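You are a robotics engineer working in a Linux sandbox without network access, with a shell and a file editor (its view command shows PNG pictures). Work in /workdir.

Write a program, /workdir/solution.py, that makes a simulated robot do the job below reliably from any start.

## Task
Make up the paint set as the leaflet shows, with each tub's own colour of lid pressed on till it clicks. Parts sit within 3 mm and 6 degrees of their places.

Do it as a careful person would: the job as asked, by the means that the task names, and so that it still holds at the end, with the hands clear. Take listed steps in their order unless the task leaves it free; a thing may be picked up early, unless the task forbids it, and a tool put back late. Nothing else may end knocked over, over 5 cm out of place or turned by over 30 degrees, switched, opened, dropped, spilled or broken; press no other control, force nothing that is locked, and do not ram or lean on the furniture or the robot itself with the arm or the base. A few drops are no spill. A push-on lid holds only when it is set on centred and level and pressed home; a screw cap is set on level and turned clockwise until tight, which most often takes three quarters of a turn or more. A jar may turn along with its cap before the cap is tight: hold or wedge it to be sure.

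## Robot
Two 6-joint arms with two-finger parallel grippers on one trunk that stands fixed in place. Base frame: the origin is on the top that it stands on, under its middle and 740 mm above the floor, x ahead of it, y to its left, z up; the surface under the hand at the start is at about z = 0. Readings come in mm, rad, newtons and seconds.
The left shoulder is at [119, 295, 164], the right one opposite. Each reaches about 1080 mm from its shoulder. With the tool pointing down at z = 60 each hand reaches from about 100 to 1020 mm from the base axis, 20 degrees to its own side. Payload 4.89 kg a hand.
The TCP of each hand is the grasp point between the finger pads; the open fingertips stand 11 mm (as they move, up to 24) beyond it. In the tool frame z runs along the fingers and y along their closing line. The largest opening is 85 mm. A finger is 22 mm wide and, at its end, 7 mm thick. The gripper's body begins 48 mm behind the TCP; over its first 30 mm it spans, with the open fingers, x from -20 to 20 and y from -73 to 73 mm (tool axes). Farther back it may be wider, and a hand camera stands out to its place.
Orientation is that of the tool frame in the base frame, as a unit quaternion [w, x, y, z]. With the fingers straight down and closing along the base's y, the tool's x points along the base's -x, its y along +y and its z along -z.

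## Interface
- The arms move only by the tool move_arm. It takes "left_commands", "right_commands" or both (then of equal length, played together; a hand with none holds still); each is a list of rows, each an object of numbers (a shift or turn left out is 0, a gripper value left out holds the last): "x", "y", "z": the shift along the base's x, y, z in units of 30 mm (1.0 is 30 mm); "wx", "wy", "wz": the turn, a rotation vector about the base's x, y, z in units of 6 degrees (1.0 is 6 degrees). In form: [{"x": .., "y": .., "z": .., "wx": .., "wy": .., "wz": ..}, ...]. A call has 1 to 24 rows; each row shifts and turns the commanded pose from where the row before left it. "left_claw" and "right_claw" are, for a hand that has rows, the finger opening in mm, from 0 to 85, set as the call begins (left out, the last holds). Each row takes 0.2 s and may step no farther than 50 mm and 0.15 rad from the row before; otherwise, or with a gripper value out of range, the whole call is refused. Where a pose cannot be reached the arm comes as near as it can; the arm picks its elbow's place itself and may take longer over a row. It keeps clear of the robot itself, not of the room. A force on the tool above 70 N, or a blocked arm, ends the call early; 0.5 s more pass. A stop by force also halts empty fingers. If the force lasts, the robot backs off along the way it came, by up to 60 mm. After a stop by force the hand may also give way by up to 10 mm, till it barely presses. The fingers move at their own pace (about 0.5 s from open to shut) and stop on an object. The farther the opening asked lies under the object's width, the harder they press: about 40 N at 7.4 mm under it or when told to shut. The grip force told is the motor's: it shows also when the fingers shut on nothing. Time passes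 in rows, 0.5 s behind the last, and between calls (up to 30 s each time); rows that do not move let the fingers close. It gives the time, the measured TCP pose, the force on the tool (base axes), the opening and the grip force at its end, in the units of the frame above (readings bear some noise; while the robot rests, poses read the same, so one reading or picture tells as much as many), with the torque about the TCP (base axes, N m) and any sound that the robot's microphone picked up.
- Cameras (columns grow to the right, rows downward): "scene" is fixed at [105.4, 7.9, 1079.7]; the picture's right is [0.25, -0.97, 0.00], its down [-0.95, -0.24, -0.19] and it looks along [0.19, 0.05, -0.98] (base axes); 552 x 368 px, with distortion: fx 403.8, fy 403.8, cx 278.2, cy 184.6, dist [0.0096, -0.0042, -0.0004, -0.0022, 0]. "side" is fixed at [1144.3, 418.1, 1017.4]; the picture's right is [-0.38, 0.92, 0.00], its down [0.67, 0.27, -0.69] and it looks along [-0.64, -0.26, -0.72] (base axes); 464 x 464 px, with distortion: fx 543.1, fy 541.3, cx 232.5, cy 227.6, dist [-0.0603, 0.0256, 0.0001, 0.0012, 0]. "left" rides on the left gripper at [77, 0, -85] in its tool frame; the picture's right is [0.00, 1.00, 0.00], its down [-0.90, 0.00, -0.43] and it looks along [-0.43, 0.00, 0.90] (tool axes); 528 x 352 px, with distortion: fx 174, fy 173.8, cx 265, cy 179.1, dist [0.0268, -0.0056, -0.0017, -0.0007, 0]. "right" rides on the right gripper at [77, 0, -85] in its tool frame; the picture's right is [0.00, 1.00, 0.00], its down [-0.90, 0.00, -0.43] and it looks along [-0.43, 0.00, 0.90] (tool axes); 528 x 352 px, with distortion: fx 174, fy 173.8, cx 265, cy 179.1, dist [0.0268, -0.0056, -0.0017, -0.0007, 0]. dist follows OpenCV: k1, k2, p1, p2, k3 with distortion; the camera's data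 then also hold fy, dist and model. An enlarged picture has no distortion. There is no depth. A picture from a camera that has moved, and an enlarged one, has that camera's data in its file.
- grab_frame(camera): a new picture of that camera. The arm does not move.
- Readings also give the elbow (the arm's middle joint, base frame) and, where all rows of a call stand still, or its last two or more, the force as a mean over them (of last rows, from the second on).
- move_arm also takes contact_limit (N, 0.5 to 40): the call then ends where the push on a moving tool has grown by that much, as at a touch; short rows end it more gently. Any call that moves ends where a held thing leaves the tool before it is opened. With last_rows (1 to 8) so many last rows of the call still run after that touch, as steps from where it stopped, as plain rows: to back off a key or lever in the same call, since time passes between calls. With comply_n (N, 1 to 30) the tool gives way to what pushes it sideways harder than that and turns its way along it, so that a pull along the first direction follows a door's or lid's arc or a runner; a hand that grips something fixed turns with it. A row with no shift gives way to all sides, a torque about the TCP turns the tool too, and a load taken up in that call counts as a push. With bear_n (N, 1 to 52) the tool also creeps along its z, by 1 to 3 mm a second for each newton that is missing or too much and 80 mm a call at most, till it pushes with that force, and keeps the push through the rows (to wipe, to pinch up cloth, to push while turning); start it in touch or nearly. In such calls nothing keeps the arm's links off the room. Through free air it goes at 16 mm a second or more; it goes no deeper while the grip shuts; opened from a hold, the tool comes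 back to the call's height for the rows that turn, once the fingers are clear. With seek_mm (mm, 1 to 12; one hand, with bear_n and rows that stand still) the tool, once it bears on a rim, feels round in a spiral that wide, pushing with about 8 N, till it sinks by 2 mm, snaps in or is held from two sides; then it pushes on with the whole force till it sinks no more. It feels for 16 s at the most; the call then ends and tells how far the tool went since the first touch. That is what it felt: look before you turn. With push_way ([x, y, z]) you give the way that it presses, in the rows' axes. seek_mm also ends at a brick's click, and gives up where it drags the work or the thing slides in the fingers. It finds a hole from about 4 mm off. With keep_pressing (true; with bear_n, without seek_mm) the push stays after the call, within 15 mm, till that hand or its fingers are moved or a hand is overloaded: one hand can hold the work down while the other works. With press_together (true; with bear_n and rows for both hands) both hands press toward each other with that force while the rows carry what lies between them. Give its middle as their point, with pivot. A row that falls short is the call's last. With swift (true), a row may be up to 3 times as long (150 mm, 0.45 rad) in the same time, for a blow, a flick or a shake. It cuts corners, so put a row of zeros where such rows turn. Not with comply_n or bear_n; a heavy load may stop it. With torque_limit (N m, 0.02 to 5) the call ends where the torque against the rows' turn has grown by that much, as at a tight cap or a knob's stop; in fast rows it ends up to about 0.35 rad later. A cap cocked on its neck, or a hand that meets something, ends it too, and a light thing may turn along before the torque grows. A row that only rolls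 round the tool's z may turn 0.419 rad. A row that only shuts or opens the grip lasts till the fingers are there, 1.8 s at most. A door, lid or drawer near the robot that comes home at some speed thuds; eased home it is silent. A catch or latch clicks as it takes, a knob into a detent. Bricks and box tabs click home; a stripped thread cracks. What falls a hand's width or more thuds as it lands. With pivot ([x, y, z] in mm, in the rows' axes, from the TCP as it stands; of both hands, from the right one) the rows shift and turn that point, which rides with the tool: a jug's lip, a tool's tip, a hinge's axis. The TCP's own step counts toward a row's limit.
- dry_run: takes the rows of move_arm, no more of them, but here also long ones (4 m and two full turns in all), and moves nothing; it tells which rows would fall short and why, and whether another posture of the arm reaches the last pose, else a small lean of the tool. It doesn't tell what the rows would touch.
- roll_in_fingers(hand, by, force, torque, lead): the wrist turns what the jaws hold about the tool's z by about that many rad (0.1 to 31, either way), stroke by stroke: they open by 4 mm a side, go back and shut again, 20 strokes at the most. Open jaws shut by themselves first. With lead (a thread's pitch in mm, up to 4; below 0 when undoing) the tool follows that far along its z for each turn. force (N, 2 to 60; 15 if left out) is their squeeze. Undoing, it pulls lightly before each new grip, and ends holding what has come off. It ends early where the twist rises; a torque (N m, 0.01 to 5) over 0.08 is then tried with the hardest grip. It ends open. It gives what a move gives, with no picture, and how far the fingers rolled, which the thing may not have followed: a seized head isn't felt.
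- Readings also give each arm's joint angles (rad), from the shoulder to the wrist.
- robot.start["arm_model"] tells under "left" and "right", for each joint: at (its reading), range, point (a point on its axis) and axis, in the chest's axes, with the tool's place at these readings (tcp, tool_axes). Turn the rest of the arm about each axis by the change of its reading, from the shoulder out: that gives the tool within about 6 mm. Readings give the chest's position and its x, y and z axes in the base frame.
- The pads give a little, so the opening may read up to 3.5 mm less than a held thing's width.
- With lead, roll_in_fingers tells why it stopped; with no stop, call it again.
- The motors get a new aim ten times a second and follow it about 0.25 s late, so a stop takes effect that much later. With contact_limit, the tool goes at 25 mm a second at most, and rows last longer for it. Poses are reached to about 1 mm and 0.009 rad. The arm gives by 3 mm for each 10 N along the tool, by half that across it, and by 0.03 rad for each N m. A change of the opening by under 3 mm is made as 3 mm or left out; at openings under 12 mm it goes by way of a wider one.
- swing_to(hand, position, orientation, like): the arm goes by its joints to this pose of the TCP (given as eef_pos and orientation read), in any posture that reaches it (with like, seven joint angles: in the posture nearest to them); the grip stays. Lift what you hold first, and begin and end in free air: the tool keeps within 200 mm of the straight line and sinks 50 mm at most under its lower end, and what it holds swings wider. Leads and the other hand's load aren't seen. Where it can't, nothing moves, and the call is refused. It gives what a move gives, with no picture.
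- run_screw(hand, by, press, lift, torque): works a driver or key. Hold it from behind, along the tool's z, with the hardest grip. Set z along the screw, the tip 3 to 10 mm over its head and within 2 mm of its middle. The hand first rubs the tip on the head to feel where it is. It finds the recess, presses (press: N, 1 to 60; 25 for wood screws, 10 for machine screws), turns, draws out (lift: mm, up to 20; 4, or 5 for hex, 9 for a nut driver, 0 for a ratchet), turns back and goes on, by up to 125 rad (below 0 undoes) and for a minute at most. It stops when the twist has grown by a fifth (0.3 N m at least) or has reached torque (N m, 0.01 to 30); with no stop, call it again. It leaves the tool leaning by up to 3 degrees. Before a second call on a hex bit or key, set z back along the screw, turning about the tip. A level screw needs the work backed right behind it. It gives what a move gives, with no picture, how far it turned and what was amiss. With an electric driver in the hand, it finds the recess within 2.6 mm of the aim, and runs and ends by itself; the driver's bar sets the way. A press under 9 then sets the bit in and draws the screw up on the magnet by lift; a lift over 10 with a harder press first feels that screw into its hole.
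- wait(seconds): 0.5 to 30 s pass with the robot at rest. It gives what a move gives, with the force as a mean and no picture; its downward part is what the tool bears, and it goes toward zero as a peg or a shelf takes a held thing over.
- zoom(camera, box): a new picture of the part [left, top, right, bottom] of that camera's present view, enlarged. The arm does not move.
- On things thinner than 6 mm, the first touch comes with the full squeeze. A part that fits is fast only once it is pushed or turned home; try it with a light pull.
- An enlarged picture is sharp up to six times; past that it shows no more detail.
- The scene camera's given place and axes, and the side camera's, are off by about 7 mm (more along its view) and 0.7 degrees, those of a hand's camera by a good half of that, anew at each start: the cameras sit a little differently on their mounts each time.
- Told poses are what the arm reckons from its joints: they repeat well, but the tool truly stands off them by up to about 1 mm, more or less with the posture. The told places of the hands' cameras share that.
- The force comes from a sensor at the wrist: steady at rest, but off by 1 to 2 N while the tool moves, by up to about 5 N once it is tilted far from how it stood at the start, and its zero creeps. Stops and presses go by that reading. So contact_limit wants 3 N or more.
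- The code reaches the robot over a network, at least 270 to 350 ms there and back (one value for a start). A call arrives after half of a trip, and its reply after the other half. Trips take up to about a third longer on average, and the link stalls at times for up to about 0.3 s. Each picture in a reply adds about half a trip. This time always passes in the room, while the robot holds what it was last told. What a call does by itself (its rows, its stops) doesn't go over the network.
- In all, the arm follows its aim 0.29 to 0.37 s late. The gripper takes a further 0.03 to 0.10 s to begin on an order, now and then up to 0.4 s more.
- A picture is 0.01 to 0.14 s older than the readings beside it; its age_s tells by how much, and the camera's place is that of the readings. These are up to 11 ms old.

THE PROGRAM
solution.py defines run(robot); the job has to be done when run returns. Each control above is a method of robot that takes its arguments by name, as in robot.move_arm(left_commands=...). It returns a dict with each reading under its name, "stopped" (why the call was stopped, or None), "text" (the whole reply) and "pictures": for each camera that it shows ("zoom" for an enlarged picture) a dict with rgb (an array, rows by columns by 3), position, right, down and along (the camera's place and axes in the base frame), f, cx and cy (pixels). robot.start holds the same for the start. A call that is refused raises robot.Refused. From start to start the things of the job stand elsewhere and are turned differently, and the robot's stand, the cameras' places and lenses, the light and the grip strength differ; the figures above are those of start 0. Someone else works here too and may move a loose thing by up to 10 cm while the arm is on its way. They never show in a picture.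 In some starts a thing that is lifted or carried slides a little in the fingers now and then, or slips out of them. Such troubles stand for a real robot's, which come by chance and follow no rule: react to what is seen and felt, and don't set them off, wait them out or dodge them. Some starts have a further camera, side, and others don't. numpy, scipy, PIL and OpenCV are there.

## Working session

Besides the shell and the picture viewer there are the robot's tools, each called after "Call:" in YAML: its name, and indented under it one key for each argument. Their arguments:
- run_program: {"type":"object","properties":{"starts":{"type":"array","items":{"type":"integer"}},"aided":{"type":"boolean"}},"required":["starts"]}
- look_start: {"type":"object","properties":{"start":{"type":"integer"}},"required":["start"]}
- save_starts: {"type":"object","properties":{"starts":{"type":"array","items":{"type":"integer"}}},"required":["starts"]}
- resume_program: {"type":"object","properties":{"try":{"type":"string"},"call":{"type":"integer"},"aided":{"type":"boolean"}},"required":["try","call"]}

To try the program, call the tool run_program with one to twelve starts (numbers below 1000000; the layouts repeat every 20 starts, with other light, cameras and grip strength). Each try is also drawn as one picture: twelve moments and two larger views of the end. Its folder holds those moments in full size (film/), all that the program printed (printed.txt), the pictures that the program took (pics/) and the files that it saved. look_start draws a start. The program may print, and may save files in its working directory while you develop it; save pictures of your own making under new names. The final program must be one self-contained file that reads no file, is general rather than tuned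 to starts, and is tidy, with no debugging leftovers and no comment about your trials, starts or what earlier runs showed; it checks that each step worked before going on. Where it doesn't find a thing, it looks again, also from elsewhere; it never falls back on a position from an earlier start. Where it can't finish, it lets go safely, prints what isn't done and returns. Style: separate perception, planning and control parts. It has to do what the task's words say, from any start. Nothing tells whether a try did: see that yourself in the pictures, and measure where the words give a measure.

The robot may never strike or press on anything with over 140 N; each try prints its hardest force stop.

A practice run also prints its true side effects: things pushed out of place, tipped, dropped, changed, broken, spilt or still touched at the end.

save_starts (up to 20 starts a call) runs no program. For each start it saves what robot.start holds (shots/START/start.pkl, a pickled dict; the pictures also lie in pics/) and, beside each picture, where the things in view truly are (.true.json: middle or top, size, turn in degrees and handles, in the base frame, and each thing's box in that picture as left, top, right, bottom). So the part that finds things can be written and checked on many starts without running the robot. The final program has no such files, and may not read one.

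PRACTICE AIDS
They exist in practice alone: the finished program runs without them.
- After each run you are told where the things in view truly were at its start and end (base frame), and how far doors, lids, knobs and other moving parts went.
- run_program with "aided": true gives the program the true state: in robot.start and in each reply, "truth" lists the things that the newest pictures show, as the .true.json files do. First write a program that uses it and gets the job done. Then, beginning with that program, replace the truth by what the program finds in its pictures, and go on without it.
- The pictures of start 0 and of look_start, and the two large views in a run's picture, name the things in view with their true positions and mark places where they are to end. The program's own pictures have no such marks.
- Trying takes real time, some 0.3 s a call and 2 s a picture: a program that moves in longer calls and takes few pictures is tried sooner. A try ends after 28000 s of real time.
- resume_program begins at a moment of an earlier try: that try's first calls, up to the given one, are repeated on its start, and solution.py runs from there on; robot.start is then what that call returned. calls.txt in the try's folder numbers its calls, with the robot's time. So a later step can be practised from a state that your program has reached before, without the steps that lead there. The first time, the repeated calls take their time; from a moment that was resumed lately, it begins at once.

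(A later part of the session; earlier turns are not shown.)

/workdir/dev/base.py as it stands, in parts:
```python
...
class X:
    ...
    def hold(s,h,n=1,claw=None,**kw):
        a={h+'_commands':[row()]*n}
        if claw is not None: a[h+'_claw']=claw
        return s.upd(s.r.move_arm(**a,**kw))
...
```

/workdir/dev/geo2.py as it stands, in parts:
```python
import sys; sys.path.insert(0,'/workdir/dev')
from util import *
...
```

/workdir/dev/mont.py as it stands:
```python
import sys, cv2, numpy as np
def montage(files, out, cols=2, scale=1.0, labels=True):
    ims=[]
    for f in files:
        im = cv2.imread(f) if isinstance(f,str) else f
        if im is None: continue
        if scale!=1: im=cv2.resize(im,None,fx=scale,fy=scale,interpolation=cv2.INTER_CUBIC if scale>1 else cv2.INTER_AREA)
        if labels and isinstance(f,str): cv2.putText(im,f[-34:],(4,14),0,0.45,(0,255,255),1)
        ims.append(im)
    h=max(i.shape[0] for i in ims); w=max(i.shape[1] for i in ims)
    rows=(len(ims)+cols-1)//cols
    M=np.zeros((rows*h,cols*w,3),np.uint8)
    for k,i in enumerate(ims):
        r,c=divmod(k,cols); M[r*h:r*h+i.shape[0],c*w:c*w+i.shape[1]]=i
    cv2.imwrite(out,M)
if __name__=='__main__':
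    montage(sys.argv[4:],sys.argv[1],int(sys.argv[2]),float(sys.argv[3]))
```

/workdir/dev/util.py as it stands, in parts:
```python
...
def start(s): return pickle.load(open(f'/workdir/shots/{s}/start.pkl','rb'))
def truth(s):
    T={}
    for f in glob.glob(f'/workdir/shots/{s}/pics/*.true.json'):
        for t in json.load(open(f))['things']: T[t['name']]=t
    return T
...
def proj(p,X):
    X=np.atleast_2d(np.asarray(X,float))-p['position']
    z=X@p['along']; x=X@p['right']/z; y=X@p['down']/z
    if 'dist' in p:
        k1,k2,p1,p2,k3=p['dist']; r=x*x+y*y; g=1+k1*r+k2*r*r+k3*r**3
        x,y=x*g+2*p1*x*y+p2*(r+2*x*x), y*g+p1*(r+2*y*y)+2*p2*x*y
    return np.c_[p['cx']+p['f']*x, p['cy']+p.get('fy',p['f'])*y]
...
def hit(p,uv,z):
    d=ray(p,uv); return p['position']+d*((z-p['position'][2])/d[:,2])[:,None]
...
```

View /workdir/tmp/L006.png

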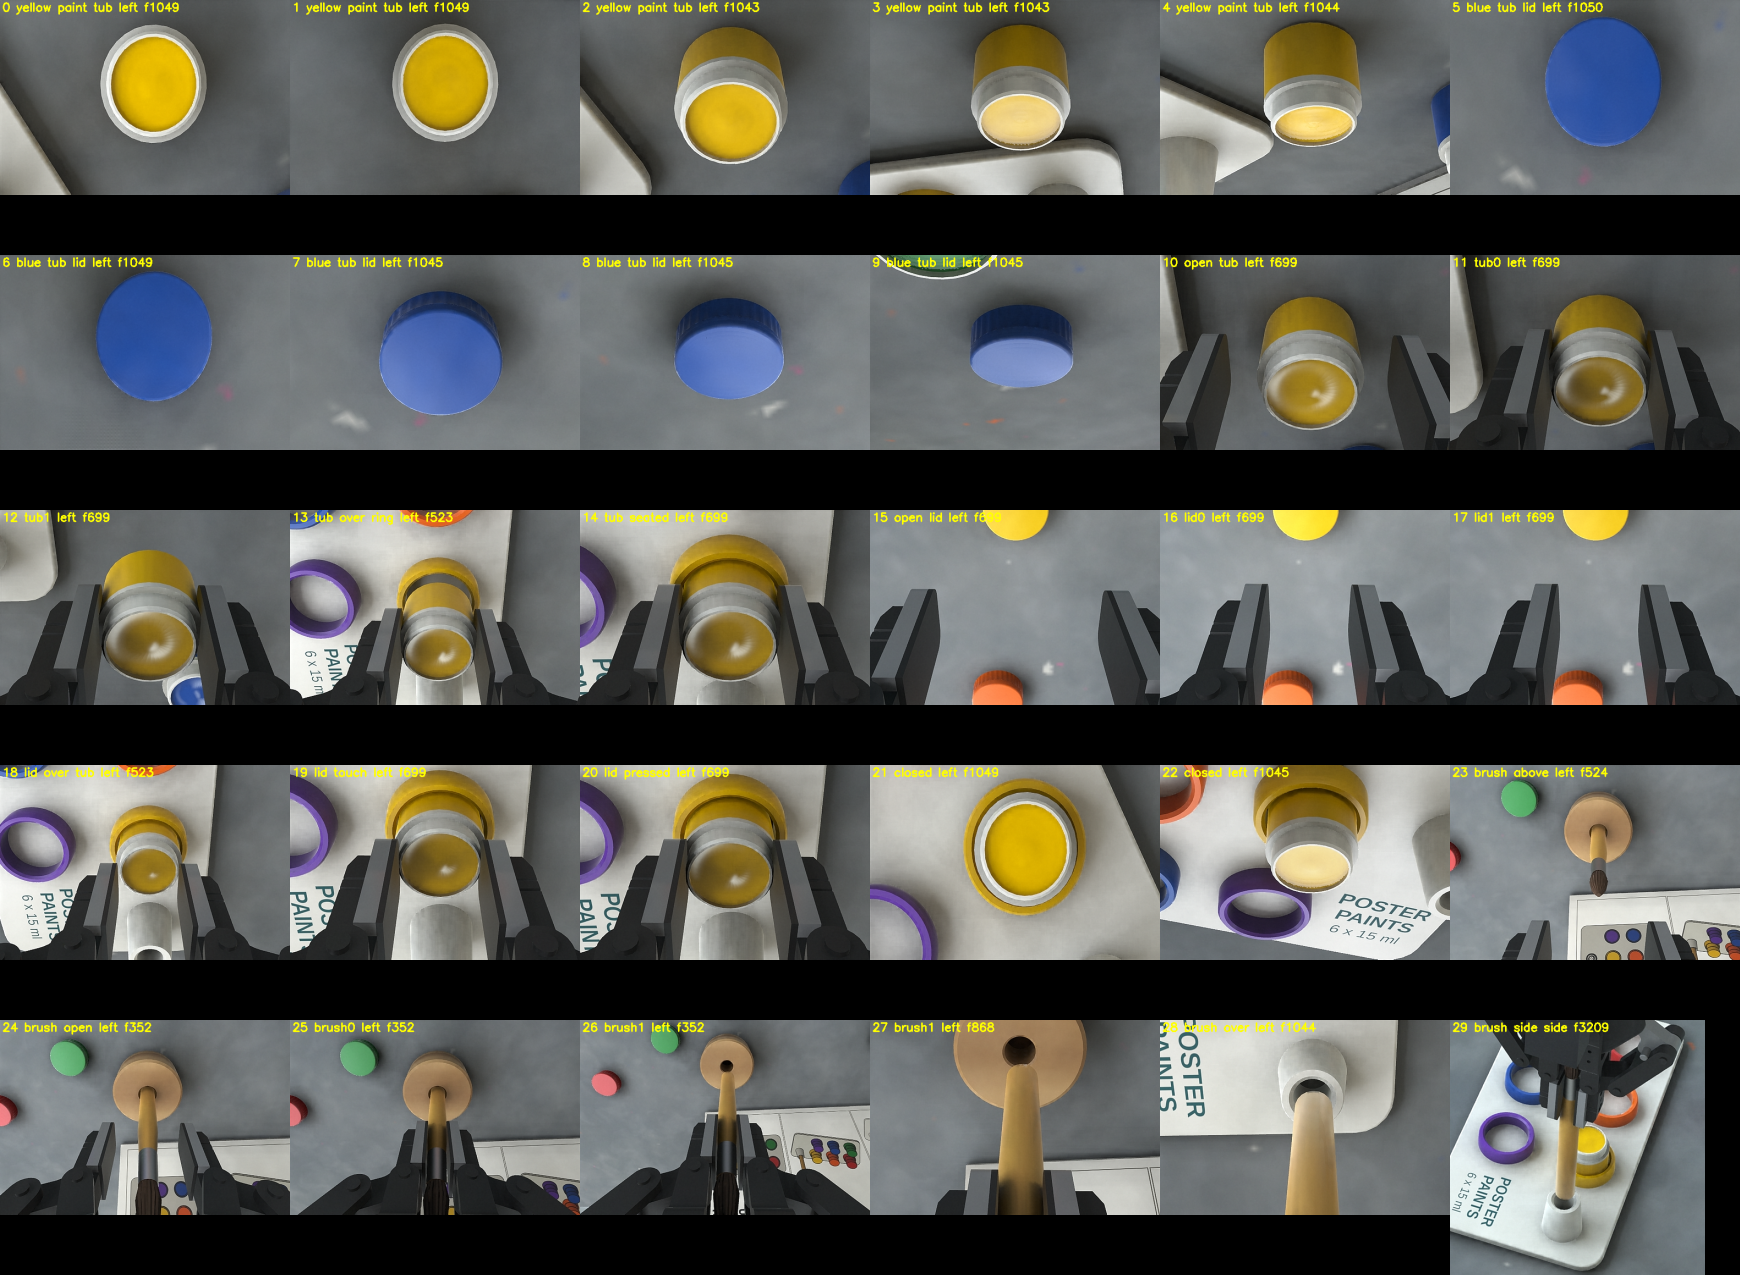

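View /workdir/tmp/L007.png

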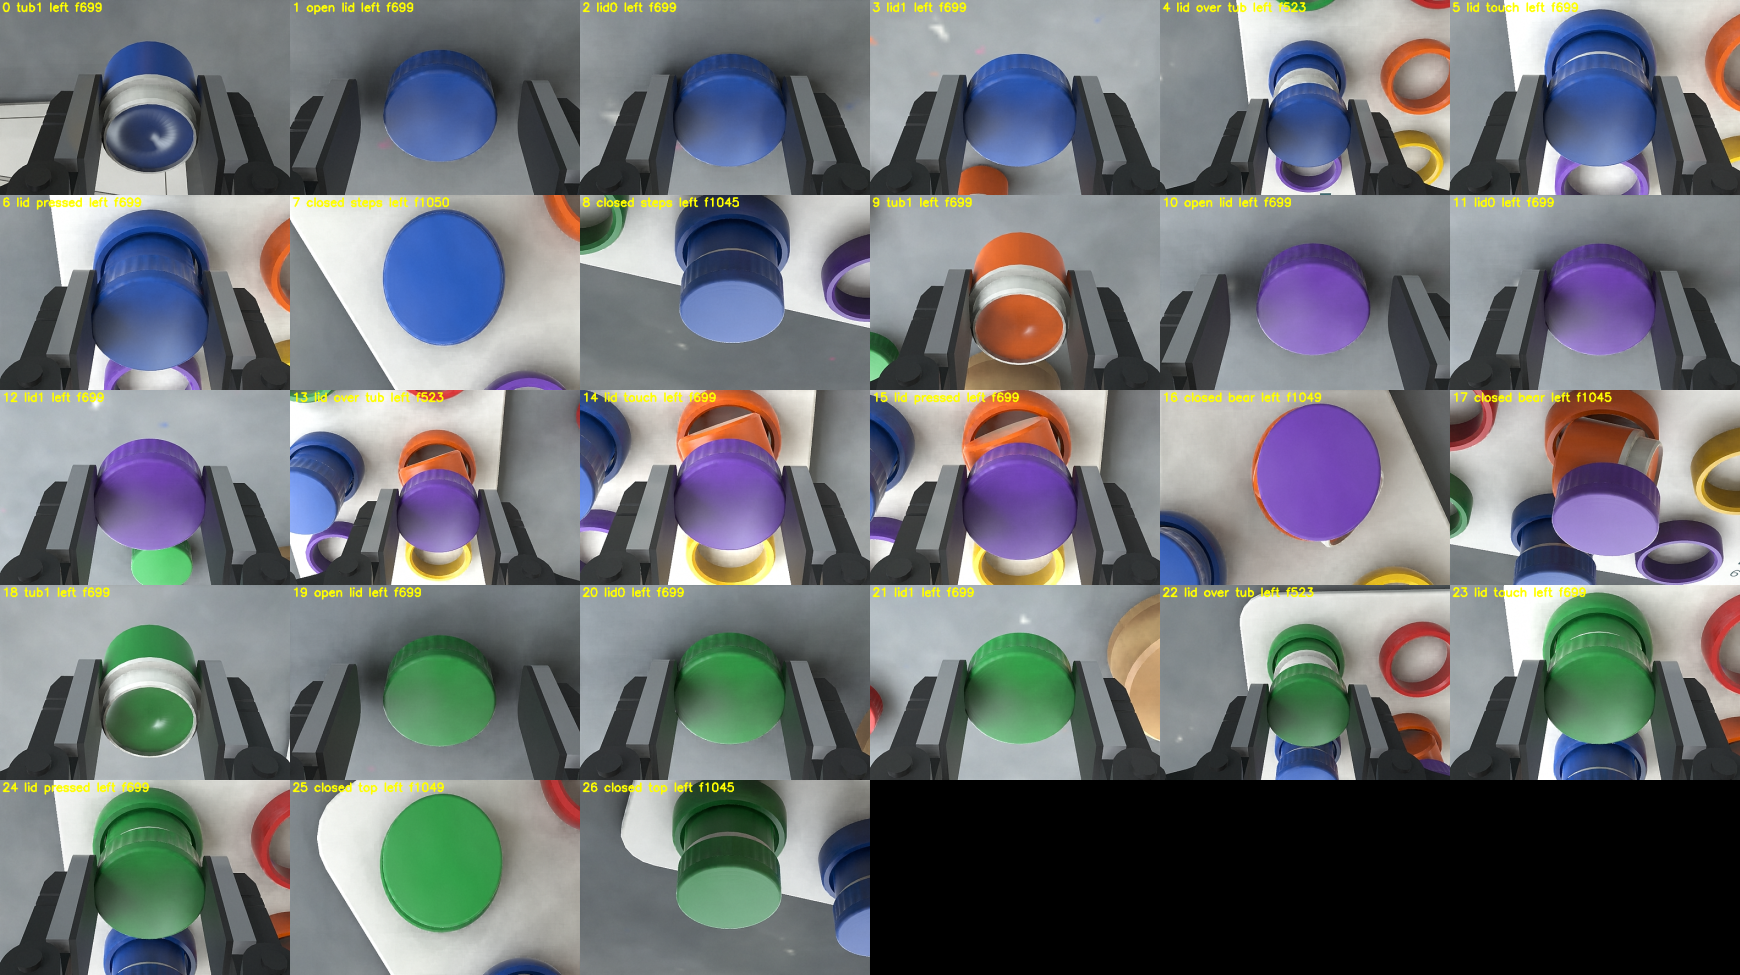

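View /workdir/tmp/L004.png

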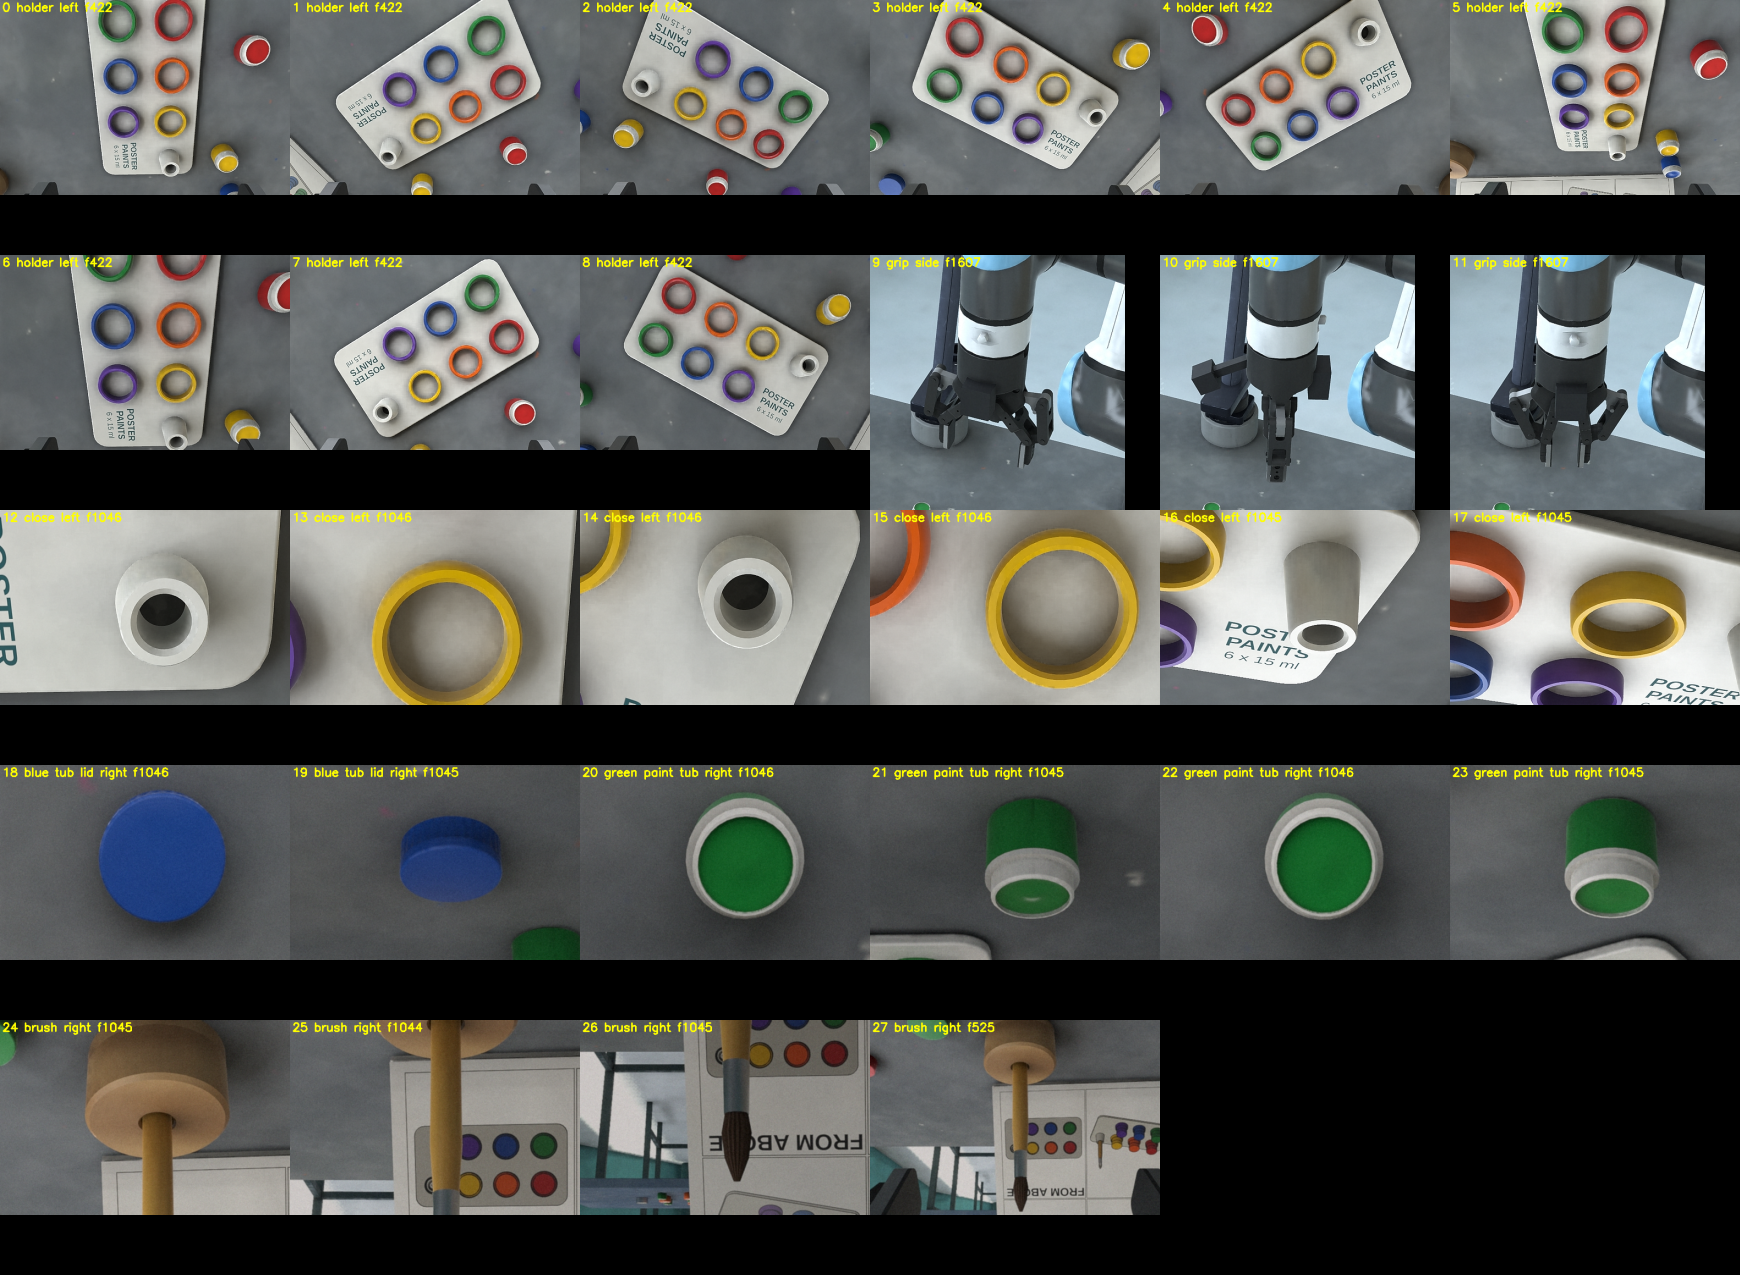

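```bash
cd /workdir; cat > tmp/c.py <<'E'
import sys; sys.path.insert(0,'dev')
from util import *
from scipy.spatial.transform import Rotation as Rot
def Rq(q): return Rot.from_quat([q[1],q[2],q[3],q[0]]).as_matrix()
for s in list(range(10))+[20,25,41,47]:
    S=start(s); T=truth(s); o=[]
    for h in('left','right'):
        p=S['pictures'][h]; R=Rq(S[h+'_orientation'])
        o+=[(R.T@(np.array(p['position'])-S[h+'_eef_pos'])).round(1),(R.T@np.array(p['along'])).round(3),round(p['f']),p['rgb'].shape[:2]]
    L=[t for n,t in T.items() if 'leaf' in n][0]
    sc=S['pictures']['scene']
    print(s,*o,'scene',sc['rgb'].shape[:2],round(sc['f']),'side' in S['pictures'],'leaf',L['centre'][:2],L['yaw']+90,round(np.degrees(np.arctan2(L['centre'][1],L['centre'][0]))))
S=start(3); print({k:v for k,v in S.items() if k not in('pictures','text','arm_model')}); print({k:v for k,v in S['pictures']['left'].items() if k!='rgb'})
print(S['arm_model']['left'] if len(str(S['arm_model']['left']))<1500 else str(S['arm_model']['left'])[:1500])
print({str([np.round(start(s)['arm_model'][h]['joints'][1]['point'][2]) if isinstance(start(s)['arm_model'][h],dict) and 'joints' in start(s)['arm_model'][h] else None for h in('left','right')]) for s in range(10)})
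print({str(np.round(start(s)['chest position'])) for s in range(10)})
L=pickle.load(open('runs/004_start0/log.pkl','rb')); print({k:v for k,v in L[3]['pic'].items() if k!='rgb'},L[3]['pos'])
E
python3 tmp/c.py; python3 dev/geo2.py | tail -4; cat dev/ov1.py | head -50
```

```text
0 [ 76.   -0.1 -84.9] [-0.43  -0.     0.903] 174 (352, 528) [ 76.6  -0.2 -84.2] [-0.43  -0.     0.903] 174 (352, 528) scene (368, 552) 404 True leaf [658.0, 141.0] 3.0 12
1 [ 77.4  -0.3 -84.8] [-0.431 -0.001  0.902] 174 (352, 528) [ 77.    0.  -84.1] [-0.433 -0.001  0.902] 174 (352, 528) scene (368, 552) 416 True leaf [634.0, 255.0] -3.0 22
2 [ 77.   -0.9 -85.1] [-0.429 -0.     0.903] 174 (352, 528) [ 77.    0.3 -83.8] [-0.431 -0.001  0.902] 174 (352, 528) scene (368, 552) 352 True leaf [674.0, 93.0] 3.0 8
tcp n 4585 med 0.113 {'x': np.float64(332.83), 'y': np.float64(197.84), 'yaw': np.float64(1.45), 'px': np.float64(57.97), 'py': np.float64(60.06), 'ro': np.float64(19.75), 'ri': np.float64(16.17), 'zt': np.float64(17.29), 'zb': np.float64(7.89), 'zi': np.float64(17.06), 'm0': np.float64(-3.06), 'm1': np.float64(-1.67), 'm2': np.float64(7.76), 'm3': np.float64(0.03), 'm4': np.float64(0.04), 'm5': np.float64(-0.39)}
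 per view [0.19, 0.07, 0.09, 0.12, 0.11, 0.13, 0.09, 0.14, 0.09, 0.0, 0.11, 0.07, 0.09, 0.13, 0.19]
cam n 4584 med 0.11 {'x': np.float64(333.48), 'y': np.float64(197.59), 'yaw': np.float64(1.27), 'px': np.float64(58.12), 'py': np.float64(60.19), 'ro': np.float64(19.82), 'ri': np.float64(16.2), 'zt': np.float64(17.63), 'zb': np.float64(8.21), 'zi': np.float64(17.47), 'm0': np.float64(-3.15), 'm1': np.float64(-1.64), 'm2': np.float64(6.45), 'm3': np.float64(0.13), 'm4': np.float64(-0.02), 'm5': np.float64(-0.24)}
 per view [0.07, 0.13, 0.12, 0.13, 0.07, 0.13, 0.08, 0.08, 0.14, 0.0, 0.08, 0.3, 0.19, 0.13, 0.17]
from util import *
from mont import montage
from scipy.spatial.transform import Rotation as Rot
def Rq(q): return Rot.from_quat([q[1],q[2],q[3],q[0]]).as_matrix()
L=pickle.load(open('/workdir/runs/004_start0/log.pkl','rb'))
ims=[]
for l in [l for l in L if l['tag']=='grip']:
    p=l['pic']; st=l['state']; R=Rq(st['left_orientation']); t=np.array(st['left_eef_pos']); S=1.5
    im=cv2.resize(p['rgb'][:,:,::-1],None,fx=S,fy=S,interpolation=cv2.INTER_CUBIC); im=(255*(im/255.)**.6).astype(np.uint8)
    g=st['left_finger_gap']; e=23.2 if g<40 else 11
    ref=proj(p,t+R@[0,0,e])[0]
    def line(a,b,col=(0,255,255)):
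        u=(proj(p,[t+R@a,t+R@b]))*S; cv2.line(im,tuple(u[0].astype(int)),tuple(u[1].astype(int)),col,1)
    side=len(ims)==1
    for z in range(-140,21,20):
        line([-100,0,z] if side else [0,-80,z],[100,0,z] if side else [0,80,z],(0,0,255) if z==0 else (0,255,255))
    for v in range(-100 if side else -80,101 if side else 81,20):
        line([v,0,-140] if side else [0,v,-140],[v,0,20] if side else [0,v,20],(0,0,255) if v==0 else (0,255,255))
    ims.append(im[150:,40:620])
montage(ims,'/workdir/tmp/m2.png',3)
ims=[]
for s,c in [(6,'side'),(8,'side'),(5,'left'),(4,'side'),(9,'scene'),(29,'side')]:
    p=start(s)['pictures'][c]; T=truth(s)['leaflet']; S=1.2 if s!=4 else 2.5
    im=cv2.resize(p['rgb'][:,:,::-1],None,fx=S,fy=S,interpolation=cv2.INTER_CUBIC)
    R=Rot.from_euler('z',T['yaw']+90,degrees=True).as_matrix(); t=np.array(T['centre'])*[1,1,0]
    def line(a,b,col=(0,0,255),loc=True):
        P=np.linspace(a,b,12); u=proj(p,P@R.T+t if loc else P)*S; cv2.polylines(im,[u.astype(np.int32)],False,col,1)
    for y in (-210,210):
        line([-96,y,3],[56,y,265]); line([-96,y,0],[96,y,0])
    line([-96,-210,3],[-96,210,3]); line([56,-210,265],[56,210,265])
    line([0,0,100],[-200,0,900],(0,255,0),False)
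    ims.append(im if s!=4 else im[150:700,250:850])
montage(ims,'/workdir/tmp/m1.png',3)Traceback (most recent call last):
  File "/workdir/tmp/c.py", line 10, in <module>
    L=[t for n,t in T.items() if 'leaf' in n][0]
      ~~~~~~~~~~~~~~~~~~~~~~~~~~~~~~~~~~~~~~~^^^
IndexError: list index out of range
```

```bash
cd /workdir; sed -i "s/L=\[t for n,t in T.items() if 'leaf' in n\]\[0\]/L=([t for n,t in T.items() if 'leaf' in n]+[dict(centre=[1,0],yaw=-999)])[0]/" tmp/c.py; python3 tmp/c.py | tail -18 | cut -c1-1500; head -c 1500 runs/007_start0/calls.txt; ls runs/007_start0; grep -n "err" runs/007_start0/printed.txt | head -12
cat > tmp/d.py <<'E'
import sys; sys.path.insert(0,'dev')
from util import *
L=pickle.load(open('runs/007_start0/log.pkl','rb'))
for l in L[:16]:
    print(l['tag'],l['pos'],l['pic']['position'],l['R'].T@(l['pic']['position']-l['pos']),l['pic']['along'])
E
python3 tmp/d.py
```

```text
2 [ 77.   -0.9 -85.1] [-0.429 -0.     0.903] 174 (352, 528) [ 77.    0.3 -83.8] [-0.431 -0.001  0.902] 174 (352, 528) scene (368, 552) 352 True leaf [674.0, 93.0] 3.0 8
3 [ 76.2   0.7 -85. ] [-0.429 -0.001  0.903] 174 (352, 528) [ 76.8   0.1 -84.2] [-0.43  -0.002  0.903] 174 (352, 528) scene (368, 552) 341 True leaf [1, 0] -909 0
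4 [ 76.1   0.1 -85. ] [-0.431 -0.001  0.903] 174 (352, 528) [ 76.9  -0.3 -84. ] [-0.431 -0.001  0.902] 174 (352, 528) scene (368, 552) 364 True leaf [571.0, 146.0] -2.0 14
5 [ 76.4   0.7 -84.7] [-0.429  0.001  0.903] 174 (352, 528) [ 76.8  -0.3 -84.1] [-0.43   0.002  0.903] 174 (352, 528) scene (368, 552) 322 True leaf [672.0, 169.0] 1.0 14
6 [ 76.3  -0.3 -84.9] [-0.431  0.002  0.902] 174 (352, 528) [ 77.2   0.  -84.3] [-0.431  0.002  0.902] 174 (352, 528) scene (368, 552) 367 True leaf [683.0, 106.0] 1.0 9
7 [ 77.8   0.7 -85. ] [-0.43  -0.001  0.903] 174 (352, 528) [ 76.7   0.1 -83.7] [-0.43  -0.001  0.903] 174 (352, 528) scene (368, 552) 380 True leaf [601.0, 128.0] -3.0 12
8 [ 77.1   1.1 -84.9] [-0.432  0.     0.902] 174 (352, 528) [ 76.6  -0.2 -84.2] [-0.431 -0.001  0.902] 174 (352, 528) scene (368, 552) 371 True leaf [576.0, 168.0] 0.0 16
9 [ 76.9   0.9 -84.6] [-0.43  -0.002  0.902] 174 (352, 528) [ 76.7   0.2 -84.3] [-0.43  -0.001  0.903] 174 (352, 528) scene (368, 552) 377 True leaf [517.0, 178.0] 2.0 19
20 [ 76.   -0.5 -85.2] [-0.429 -0.     0.903] 174 (352, 528) [ 76.9   0.  -84.1] [-0.43  -0.001  0.903] 174 (352, 528) scene (368, 552) 402 True leaf [1, 0] -909 0
25 [ 76.3  -0.7 -84.9] [-0.43   0.     0.903] 174 (352, 528) [ 76.8   0.  -84.1] [-0.43  -0.     0.903] 174 (352, 528) scene (368, 552) 358 True leaf [672.0, 169.0] 1.0 14
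41 [ 77.2  -0.7 -85. ] [-0.43  -0.001  0.903] 174 (352, 528) [ 77.   -0.  -83.9] [-0.431 -0.001  0.902] 174 (352, 528) scene (368, 552) 454 True leaf [634.0, 255.0] -3.0 22
47 [ 77.   -0.7 -84.9] [-0.43   0.001  0.903] 174 (352, 528) [ 76.9   0.2 -84. ] [-0.43   0.001  0.903] 174 (352, 528) scene (368, 552) 492 True leaf [601.0, 128.0] -3.0 12
{'stopped': None, 't': 0.0, 'left_eef_pos': [642.1, 408.9, 254.9], 'left_orientation': [0.0, 0.0, 1.0, 0.0], 'left_ft_force': [0.0, 0.0, 0.0], 'left_ft_torque': [0.0, 0.0, 0.0], 'left_finger_gap': 85.3, 'left_gripper_force': 0.0, 'left_joint angles': [-0.213, 0.197, 0.0, 1.588, 1.785, 1.571, -0.213], 'left_elbow': [142.7, 431.0, 580.9], 'right_eef_pos': [554.6, -89.1, 308.3], 'right_orientation': [0.001, 0.0, 1.0, 0.001], 'right_ft_force': [0.0, 0.0, 0.0], 'right_ft_torque': [0.0, 0.0, 0.0], 'right_finger_gap': 85.3, 'right_gripper_force': 0.0, 'right_joint angles': [0.363, 0.209, 0.0, 1.436, 1.649, 1.571, 0.363], 'right_elbow': [139.9, -381.9, 580.1], 'chest position': [-0.1, 0.2, 164.0], 'chest axes': [[1.0, -0.0002, 0.0], [0.0002, 1.0, 0.0], [0.0, 0.0, 1.0]]}
{'position': array([565.9, 409.6, 339.9]), 'right': array([ 0.001,  1.   , -0.   ]), 'down': array([ 0.903, -0.001,  0.429]), 'along': array([ 0.429, -0.001, -0.903]), 'f': 174.0, 'cx': 265.0, 'cy': 179.1, 'fy': 173.8, 'dist': array([ 0.027, -0.006, -0.002, -0.001,  0.   ]), 'model': 'radial', 'age_s': 0.046}
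{'at': [-0.21328, 0.19775, 0.0, 1.58808, 1.78582, 1.5708, -0.21345], 'range': [[-2.96706, 2.96706], [-1.65806, 1.95477], [0.0, 0.0], [0.03491, 2.86234], [-1.15192, 4.76475], [-2.96706, 2.96706], [-3.05433, 3.05433]], 'point': [[60.0, 420.0, 0.0], [89.2, 285.1, 0.0], [89.2, 285.1, 0.0], [143.1, 430.8, 416.8], [517.4, 511.9, 333.1], [544.3, 387.8, 333.1], [642.0, 409.0, 233.1]], 'axis': [[0.0, 0.0, -1.0], [-0.2117, 0.9773, 0.0], [0.0, 0.0, 0.0], [-0.2117, 0.9773, 0.0], [0.2117, -0.9773, 0.0], [0.9773, 0.2117, -0.0001], [0.0001, 0.0, 1.0]], 'slides': [False, False, False, False, False, False, False], 'tcp': [642.0, 409.0, 91.0], 'tool_axes': [[-1.0, 0.0002, 0.0001], [0.0002, 1.0, 0.0], [-0.0001, 0.0, -1.0]]}
{'[None, None]'}
{'[ -0.   0. 164.]', '[ -0.  -0. 164.]', '[  0.   0. 164.]'}
{'position': array([319.4, 266.8, 299. ]), 'right': array([ 0.864,  0.503, -0.003]), 'down': array([ 0.456, -0.779,  0.43 ]), 'along': array([ 0.214, -0.373, -0.903]), 'f': 421.7, 'cx': 263.6, 'cy': 252.2, 'age_s': 0.045} [357.  200.6 214. ]
1 1.2 s move_arm
2 4.5 s move_arm
3 6.4 s move_arm
4 8.1 s move_arm
5 9.8 s move_arm
6 11.2 s move_arm
7 12.8 s move_arm
8 15.0 s move_arm
9 16.3 s move_arm
10 16.7 s zoom
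11 18.9 s move_arm
12 20.4 s move_arm
13 21.9 s move_arm
14 23.4 s move_arm
15 25.8 s move_arm
16 27.5 s move_arm
17 28.8 s move_arm
18 30.7 s move_arm
19 32.6 s move_arm
20 34.1 s move_arm
21 35.7 s move_arm
22 36.0 s zoom
23 37.9 s move_arm
24 38.2 s zoom
25 39.7 s move_arm
26 40.0 s zoom
27 40.5 s grab_frame
28 42.5 s move_arm
29 44.0 s move_arm
30 45.5 s move_arm
31 47.0 s move_arm
32 47.4 s zoom
33 50.2 s move_arm
34 50.5 s zoom
35 51.0 s grab_frame
36 52.7 s move_arm
37 54.2 s move_arm
38 55.7 s move_arm
39 57.2 s move_arm
40 58.7 s move_arm
41 60.2 s move_arm
42 61.7 s move_arm
43 63.2 s move_arm
44 64.8 s move_arm
45 66.2 s move_arm
46 67.8 s move_arm
47 69.2 s move_arm
48 70.8 s move_arm
49 72.3 s move_arm
50 72.6 s zoom
51 73.1 s grab_frame
52 75.8 s move_arm
53 77.0 s move_arm
54 77.3 s grab_frame
55 79.5 s move_arm
56 79.9 s zoom
57 82.7 s move_arm
58 83.1 s zoom
59 86.1 s move_arm
60 88.0 s move_arm
61 89.7 s move_arm
62 91.2 s move_arm
63 92.8 s move_arm
64 94.4 s move_arm
65 95.8 s move_arm
66 96.1 s zoom
67 98.4 s move_arm
68 99.3 s move_arm
69 101.4 s move_arm
70 102.9 s move_arm
71 104.2 s move_arm
72 106.3 s move_arm
73 107.7 s move_arm
74 110.2 s move_arm
75 112.0 s move_arm
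76 113.5 s move_arm
77 115.0 s move_arm
78 115.4 s zoom
79 117.2 s move_arm
80 117.6 s zoom
81 119.0 s move_arm
82calls.txt
film
film.png
log.pkl
pics
printed.txt
solution.py
1:      err [-0.9  0.2  1. ] [ 0.5  0.6 -0.4] [ 0.6 -0.4 -0.2]
3:      err [-0.    0.14  0.1 ] [-0.    0.14  0.2 ] [-0.    0.14  0.2 ]
5:      err [ 0.7 -0.3  0.1] [-0.4  0.2  0.2] [-0.4  0.2  0.2]
8:      err [-0.    0.74  0.2 ] [ 0.2  -0.26  0.2 ] [ 0.3   0.64 -0.8 ]
29:      err [0.8 0.2 0.1] [-0.3 -0.1  0.2] [-0.3 -0.1  0.2]
31:      err [-0.18 -0.34 20.4 ] [2.02 1.66 5.4 ] [2.82 1.36 5.1 ]
33:      err [ 0.6  1.5 -0.1] [-0.2  0.1  0.4] [-0.2  0.1  0.4]
36:      err [0.12 0.26 0.6 ] [ 0.42  0.26 -0.5 ] [ 0.42  0.26 -0.5 ]
44:      err [ 0.3 -0.7  0.8] [-0.2  0.3 -0.3] [ 0.2 -0.7 -0.5]
46:      err [ 0.38 -0.48 -0.1 ] [-0.02  0.72 -0.4 ] [ 0.28 -0.48 -0.4 ]
48:      err [ 0.5  0.6 -0.2] [-0.2 -0.7 -0.2] [-0.6  0.7  0.9]
51:      err [-0.02  0.32  0.2 ] [ 0.08 -0.78  0.2 ] [0.98 0.52 0.  ]
tub1 [508.8 328.9  84.5] [433.5 329.3 169.6] [ 75.64    0.23  -84.799] [ 0.426 -0.002 -0.905]
open lid [265.6 -15.3  25.7] [189.7 -15.1 110.7] [ 76.239   0.03  -84.696] [ 0.426 -0.002 -0.905]
lid0 [265.7 -16.1  24.5] [190.  -16.3 109.8] [ 76.041  -0.37  -84.996] [ 0.426 -0.002 -0.905]
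lid1 [266.3 -14.8  90.9] [190.8 -14.8 176.1] [ 75.84   -0.17  -84.897] [ 0.426 -0.001 -0.904]
lid over tub [333.9 168.5  68.2] [257.9 168.6 153.5] [ 76.341  -0.07  -84.995] [ 0.426 -0.002 -0.905]
lid touch [333.6 167.8  56.3] [257.8 167.7 141.6] [ 76.141  -0.27  -84.996] [ 0.427 -0.001 -0.904]
lid pressed [334.2 167.   50.5] [257.7 167.  134.8] [ 76.162   0.49  -84.604] [ 0.433  0.003 -0.901]
closed steps [400.2 129.8 149.9] [334.7 168.2 235. ] [ 75.97    0.499 -85.06 ] [ 0.372 -0.214 -0.903]
closed steps [318.9 210.  126.9] [281.8 311.6 162.2] [ 76.076   0.442 -84.601] [ 0.287 -0.773 -0.566]
tub1 [377.6 -35.4  84.5] [301.7 -35.  169.2] [ 75.9   -0.26 -84.7 ] [ 0.43  -0.006 -0.903]
open lid [ 371.8 -126.4   25.9] [ 295.5 -126.9  110.3] [ 76.132  -0.517 -84.551] [ 0.431 -0.001 -0.902]
lid0 [ 371.8 -126.4   25.9] [ 295.5 -127.   110.3] [ 76.132  -0.617 -84.551] [ 0.431 -0.001 -0.902]
lid1 [ 371.8 -127.3   89.4] [ 295.7 -127.7  174.2] [ 75.931  -0.418 -84.951] [ 0.431 -0.001 -0.902]
lid over tub [332.5 228.1  68.5] [255.9 228.2 153.5] [ 76.43    0.083 -85.153] [ 0.431 -0.001 -0.902]
lid touch [332.7 227.7  67.4] [256.2 227.4 152.1] [ 75.991  -0.148 -85.157] [ 0.433  0.001 -0.901]
lid pressed [333.4 228.5  61.5] [256.9 227.2 145.5] [ 75.998  -0.49  -84.463] [ 0.437  0.007 -0.899]
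```

```bash
cd /workdir; cat > tmp/d.py <<'E'
import sys; sys.path.insert(0,'dev')
from util import *
from mont import montage
L=pickle.load(open('runs/007_start0/log.pkl','rb'))
L6=pickle.load(open('runs/006_start0/log.pkl','rb'))
def cmp(a,b,box):
    x0,y0,x1,y1=box
    A,B=[cv2.GaussianBlur(l['pic']['rgb'].astype(np.float32),(0,0),1.5)[y0:y1,x0:x1] for l in(a,b)]
    f=lambda I:(I[...,0]-I[...,2]).copy() if 0 else I.mean(2)
    s,r=cv2.phaseCorrelate(f(A),f(B),cv2.createHanningWindow((x1-x0,y1-y0),cv2.CV_32F))
    w=np.eye(2,3,dtype=np.float32)
    try: _,w=cv2.findTransformECC(f(A),f(B),w,cv2.MOTION_TRANSLATION)
    except Exception as e: pass
    P=hit(a['pic'],[(x0+x1)/2,(y0+y1)/2],0)
    print(a['tag'],b['tag'],a['pos'],b['pos'],'told shift',proj(b['pic'],P)-proj(a['pic'],P),'seen',w[:,2],a['pic']['cx'],b['pic']['cx'],a['pic']['cy'],b['pic']['cy'])
cmp(L6[15],L6[16],(180,0,350,90)); cmp(L6[16],L6[17],(180,0,350,90))
cmp(L6[10],L6[11],(0,0,120,130)); cmp(L6[24],L6[25],(0,0,180,200))
cmp(L[1],L[2],(0,0,528,70))
E
python3 tmp/d.py
```

```text
open lid lid0 [ 299.8 -254.   118.3] [ 299.8 -254.1  118.3] told shift [[0. 0.]] seen [-0.023 -0.163] 263.7 263.7 45.1 45.1
lid0 lid1 [ 299.8 -254.1  118.3] [ 299.8 -254.1  118.3] told shift [[0. 0.]] seen [-0.023  0.116] 263.7 263.7 45.1 45.1
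open tub tub0 [442.  306.6  34.6] [442.3 306.4  35.9] told shift [[ 3.107 -3.949]] seen [ 1.839 -5.197] 263.7 263.7 45.1 45.1
brush open brush0 [490.5 -42.7 117.5] [490.6 -42.7 117.7] told shift [[ 0.08  -0.105]] seen [ 0.17  -0.094] 263.5 263.5 139.0 139.0
open lid lid0 [265.6 -15.3  25.7] [265.7 -16.1  24.5] told shift [[6.943 0.648]] seen [12.163 26.887] 263.7 263.7 45.1 45.1
```

```bash
mkdir -p /workdir/src; cd /workdir/src; cat > a_model.py <<'E'
"""Make up the paint set: each tub into the ring of its colour, its lid clicked on, the brush into its socket.

Lengths are in mm, forces in N and angles in rad. Places are in the base frame unless said otherwise.
The parts of this file: geometry, models of the things and of the robot, perception, planning, control, the job.
"""
from dataclasses import dataclass, replace
from functools import lru_cache
from itertools import combinations, product
from typing import NamedTuple

import cv2
import numpy as np
from scipy.optimize import least_squares
from scipy.spatial.transform import Rotation

# ======================================================================================================================
# Geometry
# ======================================================================================================================

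X, Y, Z = np.eye(3)
DEG = np.pi / 180


def norm(v):
    return np.linalg.norm(v, axis=-1)


def unit(v):
    return v / np.maximum(norm(v), 1e-12)[..., None]


def wrap(angle):
    return (angle + np.pi) % (2 * np.pi) - np.pi


def heading(angle):
    """The level unit vector at this angle from the x axis."""
    return np.stack([np.cos(angle), np.sin(angle), np.zeros_like(angle)], axis=-1)


def bearing(v):
    return np.arctan2(v[1], v[0])


def angle_between(a, b):
    return np.arccos(np.clip(unit(a) @ unit(b), -1, 1))


def rotation(vector):
    return Rotation.from_rotvec(vector).as_matrix()


def rotation_vector(matrix):
    return Rotation.from_matrix(matrix).as_rotvec()


def swing(a, b):
    """The rotation vector of the shortest turn from direction a to direction b."""
    axis = np.cross(a, b)
    return (unit(axis) if norm(axis) > 1e-9 else Y) * angle_between(a, b)


class Pose:
    """A frame: its origin p and its axes, the columns of R."""

    def __init__(self, p, R=np.eye(3)):
        self.p, self.R = np.array(p, float), R

    def __matmul__(self, other):
        return Pose(self(other.p), self.R @ other.R)

    def __call__(self, points):
        return np.asarray(points) @ self.R.T + self.p

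    def local(self, points):
        return (points - self.p) @ self.R

    def inverse(self):
        return Pose(-self.p @ self.R, self.R.T)

    def shifted(self, shift):
        return Pose(self.p + shift, self.R)

    def nudged(self, step, pivot=np.zeros(3)):
        """This frame shifted by step[:3] and turned by step[3:] about pivot, all in its own axes."""
        turn = rotation(step[3:])
        return self @ Pose(step[:3] + pivot - turn @ pivot, turn)

    @property
    def axis(self):
        return self.R[:, 2]

    @property
    def lean(self):
        return angle_between(self.axis, Z)


class Box(NamedTuple):
    pose: Pose
    half: np.ndarray

    @staticmethod
    def spanning(x, y, z):
        span = np.array([x, y, z], float)
        return Box(Pose(span.mean(1)), abs(span[:, 1] - span[:, 0]) / 2)

    def within(self, frame):
        return Box(frame @ self.pose, self.half)

    def grown(self, margin):
        return Box(self.pose, self.half + margin)

    def surface(self, spacing):
        """Points that cover the faces."""
        grid = np.array(list(product(*(np.linspace(-1, 1, int(np.ceil(2 * h / spacing)) + 1) for h in self.half))))
        return self.pose(grid[abs(grid).max(1) == 1] * self.half)

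    def distance(self, points):
        beyond = abs(self.pose.local(points)) - self.half
        return norm(np.maximum(beyond, 0)) + np.minimum(beyond.max(-1), 0)

    def hit(self, origin, rays):
        """How far each ray runs before it enters."""
        start, way = self.pose.local(origin), rays @ self.pose.R + 1e-12
        a, b = (-self.half - start) / way, (self.half - start) / way
        enter, leave = np.minimum(a, b).max(1), np.maximum(a, b).min(1)
        return np.where((0 < enter) & (enter < leave), enter, np.inf)


class Balls(NamedTuple):
    centres: np.ndarray
    radii: np.ndarray

    @staticmethod
    def along(*rods):
        """Balls that fill rods, each given as (one end, other end, radius)."""
        rows = [np.linspace([*a, r], [*b, r], int(norm(np.subtract(b, a)) / (0.8 * r)) + 2) for a, b, r in rods]
        rows = np.concatenate(rows)
        return Balls(rows[:, :3], rows[:, 3])

    def grown(self, margin):
        return Balls(self.centres, self.radii + margin)

    def distance(self, points):
        squares = (points ** 2).sum(1)[:, None] - 2 * points @ self.centres.T + (self.centres ** 2).sum(1)
        return (np.sqrt(np.maximum(squares, 0)) - self.radii).min(1)

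    def hit(self, origin, rays):
        to = self.centres - origin
        along = rays @ to.T
        inside = self.radii ** 2 - (to ** 2).sum(1) + along ** 2
        enter = along - np.sqrt(np.maximum(inside, 0))
        return np.where((inside > 0) & (enter > 0), enter, np.inf).min(1)


# ======================================================================================================================
# Models of the things
# ======================================================================================================================

RED, ORANGE, YELLOW, GREEN, BLUE, PURPLE, WOOD = range(7)
GREY, HIDDEN = -1, -2
NAMES = ('red', 'orange', 'yellow', 'green', 'blue', 'purple')
LEAFLET_ORDER = (YELLOW, ORANGE, RED, PURPLE, BLUE, GREEN)


class Shape:
    """A solid of revolution about z.

    Each row of its profile is (radius, height, whether the stretch from there to the next row is coloured).
    Each row of its hull is a cylinder (radius, from, to). It is gripped at the height grip, where it is width wide.
    """

    def __init__(self, profile, hull, grip=0.0, width=0.0):
        self.r, self.z, coloured = np.array(profile, float).T
        self.coloured = coloured[:-1] > 0
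        self.hull, self.grip, self.width = hull, grip * Z, width
        self.middle = (self.z.min() + self.z.max()) / 2 * Z
        self.size = np.hypot(self.r, self.z - self.middle[2]).max()
        circle = heading(np.arange(16) * np.pi / 8)
        self.surface = np.concatenate([r * circle + z * Z for r, low, high in hull
                                       for z in np.linspace(low, high, int((high - low) / 14) + 2)])

    def hit(self, origin, rays):
        """How far each ray runs before it meets the surface, and whether that is coloured there."""
        dr, dz = np.diff(self.r), np.diff(self.z)
        length = np.hypot(dr, dz)
        dr, dz = dr / length, dz / length
        # Along a stretch of the profile, dz * radius = offset + slope * run.
        offset, slope = dz * self.r[:-1] + dr * (origin[2] - self.z[:-1]), dr * rays[:, 2:]
        sideways, inward = (rays[:, :2] ** 2).sum(1)[:, None], (rays[:, :2] @ origin[:2])[:, None]
        away = origin[:2] @ origin[:2]
        a, b = dz ** 2 * sideways - slope ** 2 + 1e-15, dz ** 2 * inward - offset * slope
        root = np.sqrt(np.maximum(b ** 2 - a * (dz ** 2 * away - offset ** 2), 0))
        run = np.stack([-b - root, -b + root]) / a
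        r = np.sqrt(np.maximum(away + 2 * inward * run + sideways * run ** 2, 0)) - self.r[:-1]
        z = origin[2] + rays[:, 2:] * run - self.z[:-1]
        on = (abs(r * dz - z * dr) < 1e-3) & (abs(r * dr + z * dz - length / 2) <= length / 2) & (run > 0)
        run = np.where(on, run, np.inf).min(0)
        return run.min(1), self.coloured[run.argmin(1)]

    def contours(self, eye):
        """Points and tangents of all that may show as an edge from eye: the profile's circles and the flanks."""
        circle = heading(np.arange(48) * np.pi / 24)
        points = [r * circle + z * Z for r, z in zip(self.r, self.z) if r > 0]
        tangents = [np.cross(Z, circle)] * len(points)
        for r0, r1, z0, z1 in zip(self.r, self.r[1:], self.z, self.z[1:]):
            grazing = (r0 + (r1 - r0) * (eye[2] - z0) / (z1 - z0)) / norm(eye[:2]) if abs(z1 - z0) > 5 else 1
            if abs(grazing) < 1:
                for out in heading(bearing(eye) + np.array([-1, 1]) * np.arccos(grazing)):
                    line = np.linspace(r0 * out + z0 * Z, r1 * out + z1 * Z, int(abs(z1 - z0) / 2) + 2)
                    points.append(line[1:-1])
                    tangents.append(unit(np.diff(line, axis=0))[1:])
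        return np.concatenate(points), np.concatenate(tangents)


TUB = Shape([(0, 0, 0), (14.6, 0, 0), (15.5, 0.9, 1), (15.5, 21.2, 0), (15.5, 23, 0), (13.35, 23, 0), (13.35, 30, 0),
             (12.1, 30, 0), (12.1, 28.8, 1), (0, 28.8, 0)], hull=[(15.5, 0, 30)], grip=15, width=31)
LID = Shape([(0, 10, 1), (15, 10, 1), (15, 0, 1), (17, 0, 1), (17, 11.3, 1), (16.3, 12, 1), (0, 12, 0)],
            hull=[(17, 0, 12)], grip=6, width=34)
BRUSH = Shape([(0, 0, 1), (3.2, 0.6, 1), (5, 2.5, 1), (5.5, 6, 1), (6.5, 88, 1), (5.6, 102, 0), (5.4, 122, 0),
               (6.3, 131, 0), (1.5, 149, 0), (0, 149, 0)], hull=[(6.5, 0, 149)], grip=90, width=13)
BLOCK = Shape([(32, 0, 1), (32, 33.5, 1), (30.5, 35, 1), (7.5, 35, 0), (7.5, 8, 0), (0, 8, 0)], hull=[(32, 0, 35)])
RING = Shape([(20.35, 0, 1), (19.56, 9.9, 1), (17.3, 9.9, 1), (16.15, 9, 1), (16.15, 0, 0)], hull=[(20, 0, 10)])
SOCKET = Shape([(14.2, 0, 0), (11, 30, 0), (8.55, 30, 0), (7, 28.4, 0), (7, 0, 0)], hull=[(14, 0, 12), (13, 12, 30)])


class Body(NamedTuple):
    shape: Shape
    colour: int
    pose: Pose

    def within(self, frame):
        return Body(self.shape, self.colour, frame @ self.pose)

    @property
    def middle(self):
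        return self.pose(self.shape.middle)

    def distance(self, points):
        local = self.pose.local(points)
        nearest = np.inf
        for radius, low, high in self.shape.hull:
            out, up = norm(local[:, :2]) - radius, abs(local[:, 2] - (low + high) / 2) - (high - low) / 2
            gap = np.hypot(np.maximum(out, 0), np.maximum(up, 0)) + np.minimum(np.maximum(out, up), 0)
            nearest = np.minimum(nearest, gap)
        return nearest


# The holder, in its own frame: the origin is on the table between the middle rings, x points to the socket's end.
PLATE = Box.spanning((-93.5, 142.5), (-64, 64), (0, 8))
RING_SEATS = {colour: Pose([58 * (colour % 3 - 1), 30 if colour < GREEN else -30, 8]) for colour in LEAFLET_ORDER}
RINGS = [Body(RING, colour, seat) for colour, seat in RING_SEATS.items()]
BRUSH_SEAT = Pose([114, 30, 8])
CLOSED_LID = 23 * Z
BRUSH_IN_BLOCK = 8 * Z

# The leaflet's stand, in its own frame: the origin is the middle of the sheet's lower edge, x points to its back.
SHEET = Pose([0, 0, 3], rotation(30 * DEG * Y))
SHEET_HALF_WIDTH, SHEET_HEIGHT = 210, 303
STAND = Box.spanning((0, 100), (-SHEET_HALF_WIDTH, SHEET_HALF_WIDTH), (0, SHEET_HEIGHT)).within(SHEET)


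@dataclass(eq=False)
class Thing:
    """A loose thing, and what is known of it."""
    name: str
    shape: Shape
    colour: int
    seat: Pose = None           # where it belongs, in the holder's frame
    base: 'Thing' = None        # the thing that has to be in place under it
    pose: Pose = None           # where it lies loose, if that is known
    hint: np.ndarray = None     # else, where something of its colour was seen
    placed: bool = False

    def at(self, pose):
        return Body(self.shape, self.colour, pose)


class World:
    """What is known of the table top."""

    def __init__(self):
        self.holder = self.stand = None
        self.strangers = []
        tubs = [Thing(f'{NAMES[c]} tub', TUB, c, RING_SEATS[c]) for c in LEAFLET_ORDER]
        lids = [Thing(f'{NAMES[t.colour]} lid', LID, t.colour, t.seat.shifted(CLOSED_LID), t) for t in tubs]
        self.brush, self.block = Thing('brush', BRUSH, WOOD, BRUSH_SEAT), Thing('brush block', BLOCK, WOOD)
        self.brush_in_block = True
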